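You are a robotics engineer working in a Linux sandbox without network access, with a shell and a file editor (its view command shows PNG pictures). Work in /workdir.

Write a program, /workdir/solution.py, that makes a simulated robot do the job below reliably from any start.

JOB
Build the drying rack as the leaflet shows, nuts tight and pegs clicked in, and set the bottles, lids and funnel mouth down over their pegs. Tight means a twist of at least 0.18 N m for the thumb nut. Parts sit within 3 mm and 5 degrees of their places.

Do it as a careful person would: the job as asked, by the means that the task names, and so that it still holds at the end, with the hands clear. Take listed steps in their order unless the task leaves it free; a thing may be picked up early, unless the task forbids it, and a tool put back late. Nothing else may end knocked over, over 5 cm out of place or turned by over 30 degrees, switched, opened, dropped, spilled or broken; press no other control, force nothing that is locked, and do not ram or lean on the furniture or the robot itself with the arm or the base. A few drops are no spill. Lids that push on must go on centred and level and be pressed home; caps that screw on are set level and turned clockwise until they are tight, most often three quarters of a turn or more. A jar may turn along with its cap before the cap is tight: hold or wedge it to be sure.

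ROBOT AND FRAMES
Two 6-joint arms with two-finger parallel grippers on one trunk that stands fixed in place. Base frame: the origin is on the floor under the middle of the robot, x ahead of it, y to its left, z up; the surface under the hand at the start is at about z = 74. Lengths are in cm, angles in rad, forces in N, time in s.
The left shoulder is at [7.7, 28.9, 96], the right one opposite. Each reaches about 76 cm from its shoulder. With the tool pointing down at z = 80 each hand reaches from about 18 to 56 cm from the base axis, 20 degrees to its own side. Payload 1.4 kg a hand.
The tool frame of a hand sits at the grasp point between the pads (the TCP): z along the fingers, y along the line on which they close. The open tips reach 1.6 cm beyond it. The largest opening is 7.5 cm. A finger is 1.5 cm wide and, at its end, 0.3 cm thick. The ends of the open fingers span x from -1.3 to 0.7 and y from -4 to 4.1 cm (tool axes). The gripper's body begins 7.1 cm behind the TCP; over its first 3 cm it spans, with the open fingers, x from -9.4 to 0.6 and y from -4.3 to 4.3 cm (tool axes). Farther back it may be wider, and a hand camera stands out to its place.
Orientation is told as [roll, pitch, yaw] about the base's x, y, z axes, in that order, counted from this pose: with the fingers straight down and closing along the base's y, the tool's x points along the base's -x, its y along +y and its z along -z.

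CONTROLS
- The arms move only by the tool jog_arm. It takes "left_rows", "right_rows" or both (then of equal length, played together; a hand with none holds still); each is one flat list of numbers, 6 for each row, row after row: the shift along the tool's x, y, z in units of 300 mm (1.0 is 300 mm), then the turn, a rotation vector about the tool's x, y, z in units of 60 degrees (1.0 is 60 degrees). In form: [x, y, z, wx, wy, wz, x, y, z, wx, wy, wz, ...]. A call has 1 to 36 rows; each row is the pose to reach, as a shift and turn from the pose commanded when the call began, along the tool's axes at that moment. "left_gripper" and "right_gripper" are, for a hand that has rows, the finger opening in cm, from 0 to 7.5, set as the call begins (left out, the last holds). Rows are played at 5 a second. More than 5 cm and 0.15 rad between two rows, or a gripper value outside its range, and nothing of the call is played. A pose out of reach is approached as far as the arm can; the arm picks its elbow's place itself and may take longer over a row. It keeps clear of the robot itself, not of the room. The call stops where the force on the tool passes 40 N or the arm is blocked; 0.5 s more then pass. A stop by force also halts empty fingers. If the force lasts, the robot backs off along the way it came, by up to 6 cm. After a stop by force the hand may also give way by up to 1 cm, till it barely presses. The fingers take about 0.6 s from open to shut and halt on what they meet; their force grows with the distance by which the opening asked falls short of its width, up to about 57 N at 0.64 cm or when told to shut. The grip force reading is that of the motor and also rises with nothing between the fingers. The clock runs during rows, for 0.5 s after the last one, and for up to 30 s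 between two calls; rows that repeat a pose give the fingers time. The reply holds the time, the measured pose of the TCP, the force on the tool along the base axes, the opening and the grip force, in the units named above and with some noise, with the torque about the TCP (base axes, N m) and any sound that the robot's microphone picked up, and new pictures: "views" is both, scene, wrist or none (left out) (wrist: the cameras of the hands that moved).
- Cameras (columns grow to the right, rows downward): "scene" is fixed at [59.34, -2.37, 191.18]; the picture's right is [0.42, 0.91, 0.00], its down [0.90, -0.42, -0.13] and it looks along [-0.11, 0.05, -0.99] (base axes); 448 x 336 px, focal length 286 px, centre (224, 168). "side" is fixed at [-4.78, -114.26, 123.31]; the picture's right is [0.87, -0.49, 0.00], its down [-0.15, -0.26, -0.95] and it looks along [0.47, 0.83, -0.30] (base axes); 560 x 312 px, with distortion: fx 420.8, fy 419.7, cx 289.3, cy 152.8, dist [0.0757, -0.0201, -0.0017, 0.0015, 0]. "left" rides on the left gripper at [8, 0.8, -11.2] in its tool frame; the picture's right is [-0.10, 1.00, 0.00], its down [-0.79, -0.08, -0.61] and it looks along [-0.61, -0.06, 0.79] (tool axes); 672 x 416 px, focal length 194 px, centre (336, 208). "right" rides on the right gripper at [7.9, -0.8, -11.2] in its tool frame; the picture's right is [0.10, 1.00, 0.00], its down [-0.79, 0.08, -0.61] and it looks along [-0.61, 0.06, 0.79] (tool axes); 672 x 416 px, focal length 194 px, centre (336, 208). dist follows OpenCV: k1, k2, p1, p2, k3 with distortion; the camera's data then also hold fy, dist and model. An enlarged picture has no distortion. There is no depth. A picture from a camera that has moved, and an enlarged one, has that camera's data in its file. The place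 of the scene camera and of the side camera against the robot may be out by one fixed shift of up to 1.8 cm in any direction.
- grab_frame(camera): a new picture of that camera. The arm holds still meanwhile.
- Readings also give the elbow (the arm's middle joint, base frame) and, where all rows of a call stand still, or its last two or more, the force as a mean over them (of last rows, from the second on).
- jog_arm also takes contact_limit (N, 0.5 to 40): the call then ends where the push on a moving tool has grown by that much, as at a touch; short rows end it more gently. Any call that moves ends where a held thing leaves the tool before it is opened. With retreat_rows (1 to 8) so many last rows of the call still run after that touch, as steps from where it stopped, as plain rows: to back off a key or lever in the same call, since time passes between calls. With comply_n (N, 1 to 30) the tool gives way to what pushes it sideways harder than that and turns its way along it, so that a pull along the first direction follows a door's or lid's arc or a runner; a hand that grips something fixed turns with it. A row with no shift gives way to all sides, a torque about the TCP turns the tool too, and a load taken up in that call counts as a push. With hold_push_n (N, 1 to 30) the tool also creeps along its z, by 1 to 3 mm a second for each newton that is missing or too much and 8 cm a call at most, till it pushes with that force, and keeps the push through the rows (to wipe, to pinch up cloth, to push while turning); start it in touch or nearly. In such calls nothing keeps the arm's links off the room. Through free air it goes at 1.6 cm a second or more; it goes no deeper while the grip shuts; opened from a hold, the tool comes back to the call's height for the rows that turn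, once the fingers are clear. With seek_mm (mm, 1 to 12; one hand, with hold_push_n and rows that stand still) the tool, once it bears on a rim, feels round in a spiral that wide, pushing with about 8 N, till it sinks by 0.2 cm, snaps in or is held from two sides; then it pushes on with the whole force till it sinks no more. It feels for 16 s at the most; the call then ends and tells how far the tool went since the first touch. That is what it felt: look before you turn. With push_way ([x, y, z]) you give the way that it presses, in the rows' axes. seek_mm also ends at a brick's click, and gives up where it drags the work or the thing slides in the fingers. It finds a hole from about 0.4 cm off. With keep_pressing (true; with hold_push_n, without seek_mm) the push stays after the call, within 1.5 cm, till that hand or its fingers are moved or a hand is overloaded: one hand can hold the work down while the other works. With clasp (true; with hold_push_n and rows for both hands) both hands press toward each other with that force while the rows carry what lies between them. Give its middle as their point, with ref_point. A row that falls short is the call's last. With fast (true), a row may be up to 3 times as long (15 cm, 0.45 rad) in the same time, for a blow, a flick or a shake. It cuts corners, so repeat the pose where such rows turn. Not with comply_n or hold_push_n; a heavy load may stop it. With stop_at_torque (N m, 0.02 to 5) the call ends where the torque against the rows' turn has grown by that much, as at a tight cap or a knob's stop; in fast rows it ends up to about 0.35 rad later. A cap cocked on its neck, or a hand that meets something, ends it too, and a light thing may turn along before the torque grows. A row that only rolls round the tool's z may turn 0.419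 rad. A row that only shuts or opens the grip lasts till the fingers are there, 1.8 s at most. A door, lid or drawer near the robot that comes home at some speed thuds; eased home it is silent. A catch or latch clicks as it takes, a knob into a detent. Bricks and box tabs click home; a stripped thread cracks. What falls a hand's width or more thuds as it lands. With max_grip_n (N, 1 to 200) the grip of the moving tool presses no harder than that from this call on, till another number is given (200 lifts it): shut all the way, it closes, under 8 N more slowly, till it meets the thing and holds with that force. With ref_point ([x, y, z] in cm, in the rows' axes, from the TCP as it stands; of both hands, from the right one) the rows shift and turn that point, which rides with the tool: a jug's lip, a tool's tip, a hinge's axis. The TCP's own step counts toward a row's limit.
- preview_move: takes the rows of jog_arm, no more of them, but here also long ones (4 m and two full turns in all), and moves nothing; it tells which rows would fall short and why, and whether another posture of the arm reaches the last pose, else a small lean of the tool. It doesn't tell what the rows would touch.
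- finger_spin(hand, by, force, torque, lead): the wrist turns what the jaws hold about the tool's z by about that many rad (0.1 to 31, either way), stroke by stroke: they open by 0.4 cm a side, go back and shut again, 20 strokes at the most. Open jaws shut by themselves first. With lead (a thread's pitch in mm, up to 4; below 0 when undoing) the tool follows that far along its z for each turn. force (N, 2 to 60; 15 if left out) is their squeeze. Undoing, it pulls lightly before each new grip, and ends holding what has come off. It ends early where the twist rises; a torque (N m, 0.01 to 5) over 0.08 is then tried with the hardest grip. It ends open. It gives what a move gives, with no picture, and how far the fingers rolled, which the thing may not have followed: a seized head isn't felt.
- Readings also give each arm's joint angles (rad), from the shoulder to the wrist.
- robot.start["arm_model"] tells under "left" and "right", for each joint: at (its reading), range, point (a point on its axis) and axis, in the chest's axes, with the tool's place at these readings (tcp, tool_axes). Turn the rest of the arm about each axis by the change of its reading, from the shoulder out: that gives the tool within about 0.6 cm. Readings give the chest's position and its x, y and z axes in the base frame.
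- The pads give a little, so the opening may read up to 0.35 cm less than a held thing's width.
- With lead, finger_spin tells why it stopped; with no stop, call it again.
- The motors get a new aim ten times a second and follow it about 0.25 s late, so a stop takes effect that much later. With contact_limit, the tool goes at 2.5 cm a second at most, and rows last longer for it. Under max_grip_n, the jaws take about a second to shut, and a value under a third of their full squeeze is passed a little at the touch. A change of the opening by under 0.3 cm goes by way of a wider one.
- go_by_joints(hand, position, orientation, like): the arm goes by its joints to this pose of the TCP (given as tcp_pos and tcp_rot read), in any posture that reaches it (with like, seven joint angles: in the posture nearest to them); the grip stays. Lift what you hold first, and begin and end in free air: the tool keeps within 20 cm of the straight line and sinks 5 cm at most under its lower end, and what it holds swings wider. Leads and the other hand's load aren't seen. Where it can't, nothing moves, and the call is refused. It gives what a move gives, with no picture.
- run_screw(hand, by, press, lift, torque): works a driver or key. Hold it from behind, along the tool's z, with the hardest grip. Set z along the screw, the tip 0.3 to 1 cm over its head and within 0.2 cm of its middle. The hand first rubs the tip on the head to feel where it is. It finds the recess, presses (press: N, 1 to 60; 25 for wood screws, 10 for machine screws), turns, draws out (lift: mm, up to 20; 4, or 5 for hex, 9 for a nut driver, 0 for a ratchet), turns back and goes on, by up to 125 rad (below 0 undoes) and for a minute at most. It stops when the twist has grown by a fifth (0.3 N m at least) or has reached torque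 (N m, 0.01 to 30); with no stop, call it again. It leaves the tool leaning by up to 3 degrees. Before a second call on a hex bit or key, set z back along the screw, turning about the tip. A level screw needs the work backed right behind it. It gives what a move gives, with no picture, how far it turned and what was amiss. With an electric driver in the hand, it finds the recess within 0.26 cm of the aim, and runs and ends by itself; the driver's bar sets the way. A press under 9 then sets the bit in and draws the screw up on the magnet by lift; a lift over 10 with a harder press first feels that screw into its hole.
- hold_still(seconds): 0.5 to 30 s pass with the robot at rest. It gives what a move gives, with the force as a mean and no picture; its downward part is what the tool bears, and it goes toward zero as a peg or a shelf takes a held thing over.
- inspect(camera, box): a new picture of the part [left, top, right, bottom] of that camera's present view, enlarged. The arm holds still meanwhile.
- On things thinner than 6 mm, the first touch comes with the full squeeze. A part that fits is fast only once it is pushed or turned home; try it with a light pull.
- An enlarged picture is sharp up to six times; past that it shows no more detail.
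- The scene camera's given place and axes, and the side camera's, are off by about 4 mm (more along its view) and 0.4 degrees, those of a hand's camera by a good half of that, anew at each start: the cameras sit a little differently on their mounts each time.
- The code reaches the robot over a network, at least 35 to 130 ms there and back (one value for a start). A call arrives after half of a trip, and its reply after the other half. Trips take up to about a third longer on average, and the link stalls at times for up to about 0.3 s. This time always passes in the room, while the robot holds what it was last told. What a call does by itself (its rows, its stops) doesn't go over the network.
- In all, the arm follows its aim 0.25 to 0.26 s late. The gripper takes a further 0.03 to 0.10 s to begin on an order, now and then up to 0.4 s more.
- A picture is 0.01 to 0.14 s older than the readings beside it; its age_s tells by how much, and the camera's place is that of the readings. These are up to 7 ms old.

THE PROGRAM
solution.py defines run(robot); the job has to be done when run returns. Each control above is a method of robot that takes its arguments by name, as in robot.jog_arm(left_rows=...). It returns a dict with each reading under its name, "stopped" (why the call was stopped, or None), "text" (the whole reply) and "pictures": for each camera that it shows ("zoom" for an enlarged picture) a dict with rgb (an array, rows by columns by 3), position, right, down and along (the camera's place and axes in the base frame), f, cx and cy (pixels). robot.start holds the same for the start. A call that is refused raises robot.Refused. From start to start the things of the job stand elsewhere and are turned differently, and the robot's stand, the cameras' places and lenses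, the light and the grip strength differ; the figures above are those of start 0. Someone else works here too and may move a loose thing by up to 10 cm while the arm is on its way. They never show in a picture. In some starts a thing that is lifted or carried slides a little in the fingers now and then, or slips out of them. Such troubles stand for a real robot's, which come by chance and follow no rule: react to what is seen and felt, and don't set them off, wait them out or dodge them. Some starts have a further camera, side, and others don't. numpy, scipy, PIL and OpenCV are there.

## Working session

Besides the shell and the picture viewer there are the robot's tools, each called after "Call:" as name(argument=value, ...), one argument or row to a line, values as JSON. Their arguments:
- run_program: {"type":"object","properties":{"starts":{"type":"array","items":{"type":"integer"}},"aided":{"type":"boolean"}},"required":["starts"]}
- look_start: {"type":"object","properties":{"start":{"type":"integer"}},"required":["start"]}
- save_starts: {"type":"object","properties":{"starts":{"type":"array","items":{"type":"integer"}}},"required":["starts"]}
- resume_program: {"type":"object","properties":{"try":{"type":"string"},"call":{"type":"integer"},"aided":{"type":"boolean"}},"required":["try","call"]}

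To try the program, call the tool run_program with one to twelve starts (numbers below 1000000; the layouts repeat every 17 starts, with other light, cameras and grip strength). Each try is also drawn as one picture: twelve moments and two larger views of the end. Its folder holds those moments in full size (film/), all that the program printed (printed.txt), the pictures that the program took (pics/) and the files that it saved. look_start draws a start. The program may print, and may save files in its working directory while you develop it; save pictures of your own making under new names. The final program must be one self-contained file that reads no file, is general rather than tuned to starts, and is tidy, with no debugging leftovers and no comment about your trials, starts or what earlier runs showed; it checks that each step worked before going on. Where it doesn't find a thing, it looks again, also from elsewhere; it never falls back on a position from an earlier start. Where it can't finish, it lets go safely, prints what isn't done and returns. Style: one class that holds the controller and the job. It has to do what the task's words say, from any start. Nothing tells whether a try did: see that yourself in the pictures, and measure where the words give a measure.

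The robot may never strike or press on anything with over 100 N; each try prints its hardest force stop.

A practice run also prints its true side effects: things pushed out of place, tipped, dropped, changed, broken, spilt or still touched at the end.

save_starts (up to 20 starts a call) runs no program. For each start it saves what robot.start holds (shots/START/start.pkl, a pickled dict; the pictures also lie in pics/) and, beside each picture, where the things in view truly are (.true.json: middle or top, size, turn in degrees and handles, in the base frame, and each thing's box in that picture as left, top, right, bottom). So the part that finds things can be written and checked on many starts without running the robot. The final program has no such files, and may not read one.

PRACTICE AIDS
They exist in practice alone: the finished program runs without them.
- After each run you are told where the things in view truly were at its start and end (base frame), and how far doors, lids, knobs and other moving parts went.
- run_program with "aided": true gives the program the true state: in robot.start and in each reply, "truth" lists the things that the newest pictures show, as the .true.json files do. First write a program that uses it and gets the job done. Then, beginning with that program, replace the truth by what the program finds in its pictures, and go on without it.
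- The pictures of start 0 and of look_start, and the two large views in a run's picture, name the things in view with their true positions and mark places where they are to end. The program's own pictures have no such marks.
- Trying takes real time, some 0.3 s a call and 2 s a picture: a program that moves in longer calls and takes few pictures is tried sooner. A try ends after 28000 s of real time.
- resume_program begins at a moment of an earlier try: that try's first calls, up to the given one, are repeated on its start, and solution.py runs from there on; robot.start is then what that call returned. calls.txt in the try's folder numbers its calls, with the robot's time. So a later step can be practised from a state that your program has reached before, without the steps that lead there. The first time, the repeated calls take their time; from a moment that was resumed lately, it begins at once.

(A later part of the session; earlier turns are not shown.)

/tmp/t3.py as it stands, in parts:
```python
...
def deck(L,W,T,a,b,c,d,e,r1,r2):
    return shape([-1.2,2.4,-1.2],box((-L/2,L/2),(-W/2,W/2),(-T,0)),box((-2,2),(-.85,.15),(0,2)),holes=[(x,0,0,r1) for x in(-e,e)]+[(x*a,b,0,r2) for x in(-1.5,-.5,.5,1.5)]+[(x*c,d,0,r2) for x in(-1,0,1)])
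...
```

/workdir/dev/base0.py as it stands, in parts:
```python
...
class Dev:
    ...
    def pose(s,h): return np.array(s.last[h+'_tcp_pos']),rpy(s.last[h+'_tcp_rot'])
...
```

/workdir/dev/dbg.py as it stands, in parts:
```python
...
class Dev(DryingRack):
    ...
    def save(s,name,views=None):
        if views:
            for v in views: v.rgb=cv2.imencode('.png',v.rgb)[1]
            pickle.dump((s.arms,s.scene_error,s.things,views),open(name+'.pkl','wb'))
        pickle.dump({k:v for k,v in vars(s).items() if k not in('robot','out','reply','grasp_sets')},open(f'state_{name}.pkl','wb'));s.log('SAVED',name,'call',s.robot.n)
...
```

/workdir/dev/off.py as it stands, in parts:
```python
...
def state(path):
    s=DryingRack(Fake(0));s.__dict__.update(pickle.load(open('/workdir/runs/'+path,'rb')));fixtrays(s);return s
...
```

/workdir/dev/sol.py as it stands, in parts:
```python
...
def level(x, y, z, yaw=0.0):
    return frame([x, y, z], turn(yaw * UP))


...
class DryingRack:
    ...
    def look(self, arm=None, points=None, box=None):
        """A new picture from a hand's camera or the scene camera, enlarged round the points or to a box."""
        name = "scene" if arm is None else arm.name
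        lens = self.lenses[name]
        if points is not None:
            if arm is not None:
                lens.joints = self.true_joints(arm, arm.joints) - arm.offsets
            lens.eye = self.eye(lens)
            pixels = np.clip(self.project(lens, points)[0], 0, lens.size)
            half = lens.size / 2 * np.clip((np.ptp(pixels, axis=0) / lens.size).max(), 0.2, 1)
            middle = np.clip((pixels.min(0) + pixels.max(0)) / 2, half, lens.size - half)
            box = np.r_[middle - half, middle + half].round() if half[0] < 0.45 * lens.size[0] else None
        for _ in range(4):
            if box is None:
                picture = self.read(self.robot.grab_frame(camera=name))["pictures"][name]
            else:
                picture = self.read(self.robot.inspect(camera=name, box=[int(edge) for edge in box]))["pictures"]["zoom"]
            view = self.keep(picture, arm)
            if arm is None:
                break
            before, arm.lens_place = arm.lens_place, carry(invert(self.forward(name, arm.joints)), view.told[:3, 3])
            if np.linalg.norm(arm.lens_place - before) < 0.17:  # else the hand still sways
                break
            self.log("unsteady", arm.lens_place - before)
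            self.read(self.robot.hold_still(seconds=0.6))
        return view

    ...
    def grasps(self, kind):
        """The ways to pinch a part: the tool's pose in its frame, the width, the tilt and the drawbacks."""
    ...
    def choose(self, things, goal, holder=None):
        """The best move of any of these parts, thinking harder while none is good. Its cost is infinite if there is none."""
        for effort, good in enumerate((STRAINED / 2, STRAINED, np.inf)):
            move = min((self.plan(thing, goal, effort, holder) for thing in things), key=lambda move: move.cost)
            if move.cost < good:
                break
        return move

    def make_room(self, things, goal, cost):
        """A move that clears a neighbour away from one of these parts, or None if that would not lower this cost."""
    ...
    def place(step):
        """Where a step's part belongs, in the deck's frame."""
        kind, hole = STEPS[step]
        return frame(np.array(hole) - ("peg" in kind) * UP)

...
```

```bash
cd /workdir; cat > dev/x43.py <<'EOF'
from off import *
s=state('051_start69/state_1.pkl');s.grasp_sets={};s.shunned=[]
for t in s.things: print(t.kind,t.state,t.pose[:3,3])
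nut=next(t for t in s.things if t.kind=='nut' and t.state=='loose')
goal=s.deck.pose@s.place(2)
allt=list(s.things)
for xy in ((73.8,-45.6),(76,-43.5),(77.9,-41.6),(79,-41),(80,-40),(81,-40),(82,-40)):
    nut.pose=level(*xy,74);out=[]
    for things in (allt,[t for t in allt if 'peg' not in t.kind]):
        s.things=things;t0=time.time();m=s.choose([nut],goal);out+=[round(m.cost,1),round(np.degrees(m.tilt)),m.final,round(time.time()-t0,1)]
    s.things=allt
    r=s.make_room([nut],goal,s.choose([nut],goal).cost)
    print(xy,out,r and (r.thing.kind,r.cost))
g,w,t,d=s.grasps('nut');print(np.unique(np.degrees(t).round()))
EOF
cd dev; ./py x43.py; cd ../runs/053_start86; awk '($1>=340 && $1<=350)||($1>=545 && $1<=556)' calls.txt | tr '\n' ';'; ls pics/*.png | sed 's/.*\///' | sort -n | awk -F_ '($1>=340 && $1<=365)||($1>=555&&$1<=580)' | tr '\n' ' '
```

```text
stand fixed [0. 0. 0.]
pan placed [48.11 -3.18 73.98]
deck placed [48.1  -3.18 76.78]
block loose [ 48.12 -35.86  75.97]
deck tray fixed [46.   28.15 74.  ]
block tray fixed [ 45.45 -35.87  74.  ]
stud placed [ 48.07 -17.38  73.98]
stud placed [48.14 11.02 73.99]
leaflet fixed [66.52 -3.09 74.  ]
funnel loose [59.75 46.08 74.09]
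lid loose [33.06 46.03 74.12]
lid loose [25.63 40.2  74.03]
lid loose [52.39 46.88 74.14]
bottle loose [ 39.13 -36.04  76.82]
bottle loose [ 39.08 -43.67  76.83]
bottle loose [ 39.12 -28.4   76.83]
nut loose [ 73.2  -46.08  73.94]
nut placed [ 48.11 -17.52  76.76]
short peg loose [ 25.16 -47.01  74.24]
short peg loose [ 32.31 -22.42  74.21]
long peg loose [ 64.22 -34.7   74.2 ]
long peg loose [ 58.84 -53.36  74.38]
long peg loose [ 52.14 -53.17  74.3 ]
long peg loose [ 47.61 -47.41  75.44]
short peg loose [ 71.25 -38.23  74.03]
(73.8, -45.6) [np.float64(2.3), 52, np.True_, 0.6, np.float64(2.3), 52, np.True_, 0.3] None
(76, -43.5) [np.float64(4.5), 55, np.True_, 0.3, np.float64(4.5), 55, np.True_, 0.3] None
(77.9, -41.6) [np.float64(inf), -180, np.True_, 0.9, np.float64(inf), -180, np.True_, 0.9] None
(79, -41) [np.float64(inf), -180, np.True_, 1.0, np.float64(inf), -180, np.True_, 1.0] None
(80, -40) [np.float64(inf), -180, np.True_, 1.0, np.float64(inf), -180, np.True_, 0.9] None
(81, -40) [np.float64(inf), -180, np.True_, 0.9, np.float64(inf), -180, np.True_, 0.9] None
(82, -40) [np.float64(inf), -180, np.True_, 0.8, np.float64(inf), -180, np.True_, 0.8] None
[-180. -165. -150. -135. -120. -105.  -90.  -75.  -60.  -53.  -45.  -38.  -30.  -22.  -15.   -7.    0.    7.   15.   22.   30.   38.   45.   49.   52.   55.   60.   75.   90.  105.  120.  135.  150.
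  165.  229.]
340 604.6 s jog_arm;341 606.1 s jog_arm;342 608.3 s jog_arm;343 608.4 s grab_frame;344 608.5 s inspect;345 611.4 s jog_arm;346 613.6 s jog_arm;347 618.5 s jog_arm;348 618.6 s grab_frame;349 618.8 s inspect;350 618.9 s inspect;545 855.3 s grab_frame;546 855.5 s inspect;547 855.6 s inspect;548 859.5 s jog_arm;549 895.7 s jog_arm;550 895.8 s inspect;551 897.1 s jog_arm;552 899.3 s jog_arm;553 905.5 s jog_arm;554 905.6 s grab_frame;555 905.8 s inspect;556 905.9 s inspect;357_right.png 358_zoom.png 555_left.png 556_zoom.png 557_zoom.png 560_right.png 561_zoom.png 562_zoom.png 564_right.png 565_zoom.png 566_zoom.png 568_right.png 569_zoom.png 570_zoom.png 573_right.png 574_zoom.png 575_zoom.png 577_right.png 578_zoom.png 579_zoom.png 
```

```bash
cd /workdir/runs/053_start90;  awk '{printf "%s:%s ", $1,$4} END {print ""}' calls.txt | sed 's/jog_arm/J/g; s/grab_frame/G/g; s/inspect/I/g; s/hold_still/H/g' | sed 's/[0-9]*[1-9]://g' | tr -d ' ' | fold -w 200; cd /workdir; grep -l "snap" runs/051_start*/out.txt | head -3; grep -h "pressed" runs/051_start*/out.txt | grep snap | awk '{print $4,$5}' | sort | uniq -c; grep -h "pressed" runs/051_start61/out.txt | head -24; grep -h "sits.*peg" runs/05[01]_start*/out.txt runs/04[5-9]_start*/out.txt | head -30
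```

```text
JJGGIIIII10:IIIJGIIJGI20:IJGIIJGIIJ30:GIIJGIIJGI40:IJJGIIJGII50:JGIIJGIIJG60:IIJGIIJGII70:JJGJIJJIJJ80:JJIIJIJJJI90:JIJJJJJJGJ100:JIJJIJJJJJ110:IJJGIJGIJJ120:JJJJJGIJGI130:JJJJJJJJJJ140:JJJJJJJJJJ150:
JJJJJJJJJJ160:JGIJJJJJJJ170:JJJJJJJJJJ180:JJJJJJJJJJ190:JJJJJJJGIJ200:JJJJJJJJJJ210:JJJJJJJJJJ220:JJJJJJJJJJ230:JJJJJJJJJJ240:JJJJJJJJGI250:JJJJJJJJJJ260:JJJJJJJJJJ270:JJGIJIJJIJ280:JJJJJJIJJG290:IJGI
JJJJJJ300:GIJJJGIJJJ310:JJJJJJJJJJ320:JJJJJJJJJJ330:JJJJJJJJJJ340:JGIJJJJJJJ350:JJJJJJJJJJ360:JJJJJJJJJJ370:JJJGIJJJJJ380:JJJJJJJJJJ390:JJJJJJJJJJ400:JJJJJJJJJJ410:JJJJJJJJJJ420:JJJJJJJJJJ430:JJGIJJJJ
JJ440:JJJJJJJJJJ450:JGIJJIJJIJ460:JJJIJJGIJG470:IJJJJJJJJJ480:JIJJIJJJJJ490:IJJGIJGIJJ500:JJJJJJJJIJ510:JIJJJJJIJJ520:JJJJJIJJGI530:JGIJJJJJJJ540:JJJJJIJJIJ550:JJJIJJGHGI560:JGIJJJJJJJ570:JJJJIJJIJJ58
0:JJJIJJGIJG590:IJJJJJJJJJ600:JJJJGIJIJJ610:IJJJJJJJJJ620:JJJIJJIJJJ630:JJJIJJGIJG640:IJJJJJJJJJ650:JJJJGIJIJJ660:IJJJJJJJJJ670:JJJJJJIJJI680:JJJJIJJJJJ690:IJJJJJJJIJ700:JGIJGIJJJJ710:JJJJJJJJJJ720:JI
JJIJJJJI730:JJGIJGIJJJ740:JJJJJGIJJI750:JJIJJJJJIJ760:JGIJGIJJJJ770:JGIJJIJJIJ780:JJJJJIJJJJ790:JJIJIJJJJJ800:JJIJJIJJJJ810:JJIJJGIJGI820:JJJJJGIJJI830:JJIJJJJJIJ840:IJJJJJJJJJ850:JIJJIJJJJJ860:JJIJJG
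IHGI870:JGIHGIHGIH880:GIJJJJJJJJ890:GIJIJJIJJJ900:JJIJJJJIJJ910:GIJGIJJJJJ920:JJJGIJIJJI930:JJJJJIJJGI940:JGIJJJJJJJ950:JGIJJIJJIJ960:JJJIJIJJJJ970:JJJJJJIJJI980:JJJJJIJJGI990:JGIHGIHGIH1000:GIJJJJJJJ
J1010:GIJIJJIJJJ1020:JJIJJGIJGI1030:JJJJJGIJIJ1040:JIJJJJIJJG1050:IJGIJJJJJG1060:IJIJJIJJJJ1070:JIJJGIJGIJ1080:JJJJJJJGIJ1090:IJJIJJJJJI1100:JJJGIJGIJJ1110:JJJJGIJJJJ1120:GIIIIIIIIJ1130:GIIJGIIJGI1140
:IJGIIJGIIJ1150:GIIJGIIJJG1160:IIJGIIJGII1170:JGIIJGIIJG1180:IIJGIIJ
runs/051_start61/out.txt
runs/051_start62/out.txt
runs/051_start63/out.txt
      2 10 0
     53 13 0
     28 15 -0.4
     77 15 0
      4 15 0.4
      3 19 0
      1 24 0
[952s #527] pressed 7 0 [-0.01 0.19 0.53 0.18 -0.07 -0.04] [ 0.01 -0.08 -0. ] [ 1.2 -1.1 6.4] 
[953s #528] pressed 10 0 [ 0.01 0.15 0.39 0.18 -0.05 0.02] [ 0.02 -0.17 -0. ] [-3.1 0.6 9.4] 
[954s #529] pressed 13 0 [-0.01 0.09 -0.03 0.17 0.15 0.05] [ 0.01 -0.25 -0. ] [-2.9 0.3 12.1] heard: snap
[955s #530] pressed 15 0 [ 0.03 0.08 -0.02 0.14 0.03 0.05] [ 0.02 -0.29 0. ] [ 1.8 -0.9 15.9] heard: snap
[1014s #561] pressed 7 0 [ 0.13 0.01 0.42 0.19 -0.44 0.17] [-0.04 0.03 -0. ] [3.6 3.4 5.8] 
[1015s #562] pressed 10 0 [ 0.08 -0.01 0.25 0.37 -0.61 0.22] [-0.11 0.02 -0. ] [-3.2 -2.6 6.8] 
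[1016s #563] pressed 13 0 [ 0.16 0.03 0.25 0.45 -0.71 0.09] [-0.15 0.02 -0. ] [-0.6 -0.7 10.5] 
[1018s #564] pressed 15 0 [ 0.1 0.03 -0.15 0.49 -0.83 0.12] [-0.23 0.01 -0. ] [-1.8 -1.5 10.6] heard: snap
[1019s #565] pressed 15 -0.4 [ 0.14 0.07 -0.13 0.54 -0.89 0.14] [-0.29 -0.01 0. ] [-0.1 -0.6 11.8] heard: snap
[1076s #591] pressed 7 0 [-0.06 0.08 0.66 0.15 -0.04 -0.05] [ 0.04 -0.05 -0. ] [-2.1 0.4 7.3] 
[1077s #592] pressed 10 0 [ 0.06 0.01 0.52 0.06 -0.23 -0.06] [ 0.07 -0.09 -0. ] [-2.1 0.1 8.9] 
[1078s #593] pressed 13 0 [ 0.29 -0.11 0.32 -0.34 -1.03 -0.14] [ 0.04 -0.09 -0. ] [-1. 1. 10.5] 
[1080s #594] pressed 15 0 [ 0.37 -0.13 -0.04 -0.61 -1.46 0.02] [-0.1 -0.04 -0. ] [-1.1 0.5 1.5] heard: snap
[1082s #595] pressed 15 -0.4 [ 0.35 -0.16 -0.1 -1.02 -2.15 -0.11] [-0.29 0.03 0. ] [-0.1 0.1 1.5] heard: snap
[1177s #646] pressed 7 0 [-0.01 -0.09 0.68 0.02 -0.13 0.13] [ 0.01 0.07 -0. ] [-1.1 -0.1 6.5] 
[1178s #647] pressed 10 0 [ 0.07 -0.05 0.53 0.14 -0.32 0.1 ] [ 0.02 0.11 -0. ] [-2.7 -3.1 10.2] 
[1179s #648] pressed 13 0 [ 0.06 -0.02 0.4 0.21 -0.45 0.17] [-0.02 0.14 -0. ] [-1.4 -0.8 12.1] 
[1180s #649] pressed 15 0 [ 0.03 -0.03 0.02 0.45 -0.87 0.05] [-0.05 0.15 -0. ] [-0.6 -0.6 12.4] heard: snap
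[1181s #650] pressed 15 -0.4 [ 0.1 0.06 0.07 0.66 -1.21 0.16] [-0.06 0.16 -0. ] [-3. -2.7 14.8] heard: snap
[1345s #766] pressed 7 0 [-0.14 -0.02 0.58 0.13 0.37 -0.24] [ 0.08 0.01 -0. ] [-1.2 0.8 7.2] 
[1346s #767] pressed 10 0 [-0.06 0. 0.46 0.19 0.23 -0.06] [ 0.15 0.02 -0. ] [-0.9 -0.1 10.6] 
[1347s #768] pressed 13 0 [-0.06 -0.04 0.02 0.13 0.37 -0.12] [ 0.18 0.02 -0. ] [-1. 0.1 12.3] heard: snap
[1348s #769] pressed 15 0 [ 0.02 -0.07 0.05 0.04 0.12 -0.12] [ 0.21 0.03 -0. ] [-0.1 -0.3 17. ] heard: snap
[1407s #806] pressed 7 0 [-0.08 0.14 0.41 0.22 -0.01 0.33] [ 0.06 -0.06 -0. ] [4.4 4.6 7. ] 
[1062s #579] sits long peg [-0.2 -0.25 0.18] [-0.32 -0.14]
[1309s #738] sits short peg [-0.15 -0.28 0.32] [-0.49 -0.37]
[1597s #954] sits long peg [-0.01 -0.1 0.41] [ 1.36 -1.07]
[1012s #542] sits long peg [-0. 0.03 0.42] [-5.39 0.32]
[1406s #810] sits short peg [-0.14 -0.04 0.4 ] [-3.2 -0.13]
[1356s #776] sits short peg [-0.09 0.01 0.31] [-2.05 1.88]
[1001s #540] sits long peg [0.04 0.02 0.12] [-5.27 -0.29]
[1694s #957] sits short peg [ 0.04 -0.01 0.25] [-1.1 0.14]
[418s #253] sits short peg [-0.01 -0.01 0.33] [-2.47 -3.3 ]
[548s #313] sits short peg [ 0.03 -0.02 0.14] [-1.16 1.98]
[212s #133] sits long peg [-0.01 -0.01 0.3 ] [ 3.84 -2.29]
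[489s #299] sits short peg [ 0.08 -0.02 0.01] [ 0.77 -3.3 ]
[572s #358] sits short peg [ 0.1 -0.15 0.34] [ 1.87 -3.6 ]
[609s #345] sits short peg [-0.02 0.07 0.22] [ 1.15 -0.56]
[1097s #569] sits long peg [-0.2 -0.21 0.09] [-0.31 -0.68]
[1296s #687] sits short peg [-0.19 -0.12 0.33] [-1.8 -0.44]
[1130s #593] sits long peg [-0.07 0.08 0.59] [ 3.74 -5.25]
[1082s #585] sits short peg [ 0.12 -0.07 0.37] [ 2.01 -2.74]
[1156s #635] sits short peg [ 0.11 -0.06 0.34] [ 1.14 -3.99]
```

```bash
cd /workdir; for s in 85 96; do cmp solution.py runs/053_start$s/solution.py && echo same; done; grep -n "self\.log\|self\.show\|self\.save\|open(\|pickle\|truth\|TODO" solution.py; grep -n "print(" solution.py; grep -n "^class \|^def run" solution.py; grep -niE "#.*(trial|start [0-9]|earlier run|tried on)" solution.py; for s in $(seq 85 96); do echo -n "$s: "; awk '{printf "%s", $4} END {print ""}' runs/053_start$s/calls.txt | sed 's/jog_arm/J/g; s/grab_frame/G/g; s/inspect/I/g; s/hold_still/H/g' | grep -o "GIIIIIIII" | wc -l; done; ls runs/053_start94/film
python3 - <<'EOF'
from PIL import Image
S=[87,88,89,90,91,92,93,94,95,96]
W=Image.new('RGB',(5*400,2*300))
import glob
for i,s in enumerate(S):
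    f=sorted(glob.glob(f'/workdir/runs/053_start{s}/film/*'))
    im=Image.open(f'/workdir/runs/053_start{s}/film.png').convert('RGB').crop((986,400,1254,600)).resize((400,300),Image.LANCZOS)
    W.paste(im,(i%5*400,i//5*300))
W.save('/workdir/dev/m.png')
EOF
```

```text
same
same
1903:            print(f"Stopped: {error}.")
1905:            print("Not done:", ", ".join(STEPS[step][0] for step in self.open_steps()))
281:class Failed(Exception):
285:class Mishap(Exception):
289:class DryingRack:
1912:def run(robot):
85: 3
86: 9
87: 3
88: 4
89: 2
90: 2
91: 3
92: 4
93: 2
94: 4
95: 3
96: 4
00_0s.png
01_44s.png
02_138s.png
03_198s.png
04_321s.png
05_499s.png
06_755s.png
07_988s.png
08_1226s.png
09_1434s.png
10_1768s.png
11_2006s.png
```

View /workdir/dev/m.png

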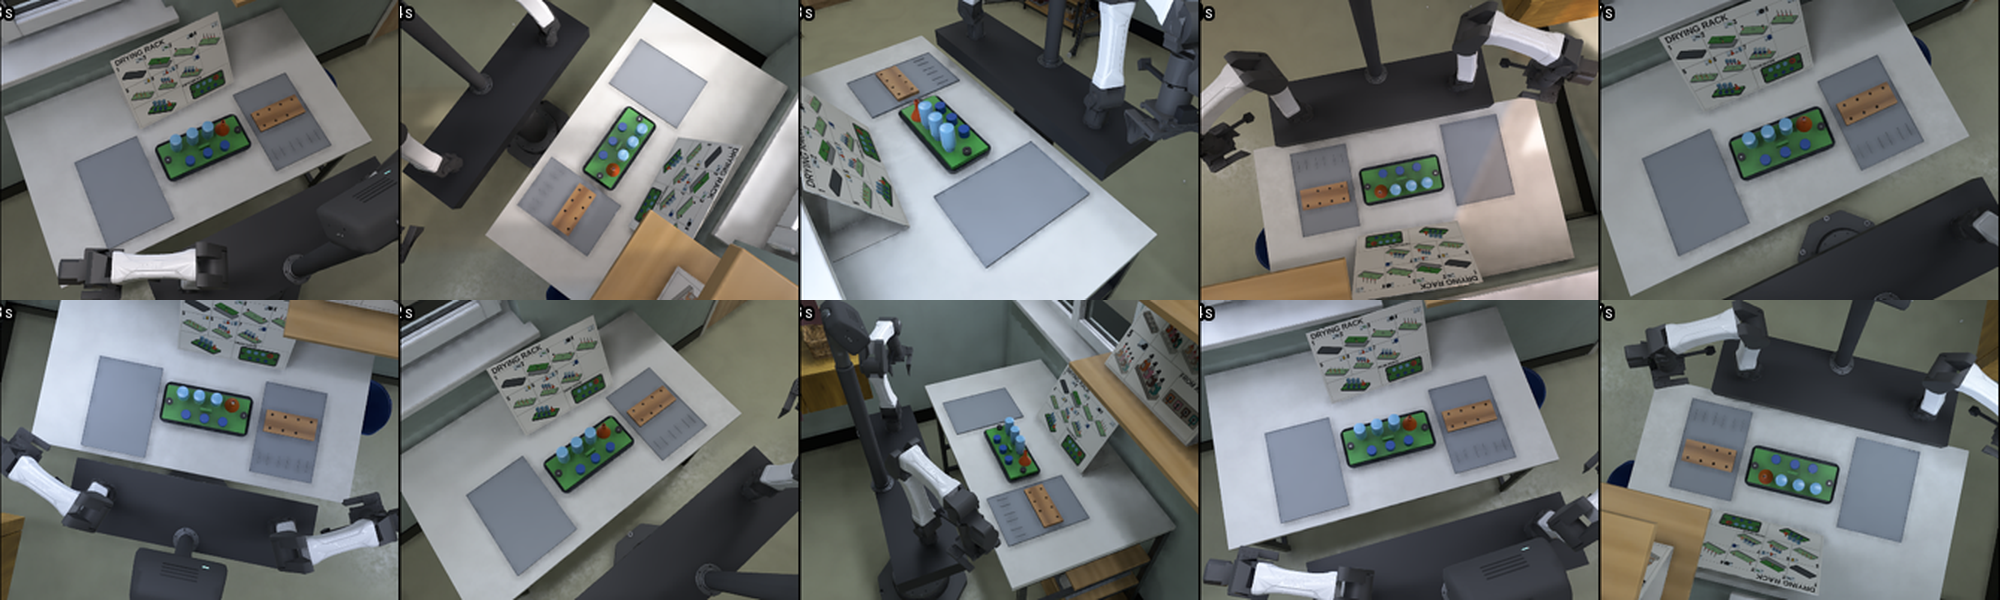

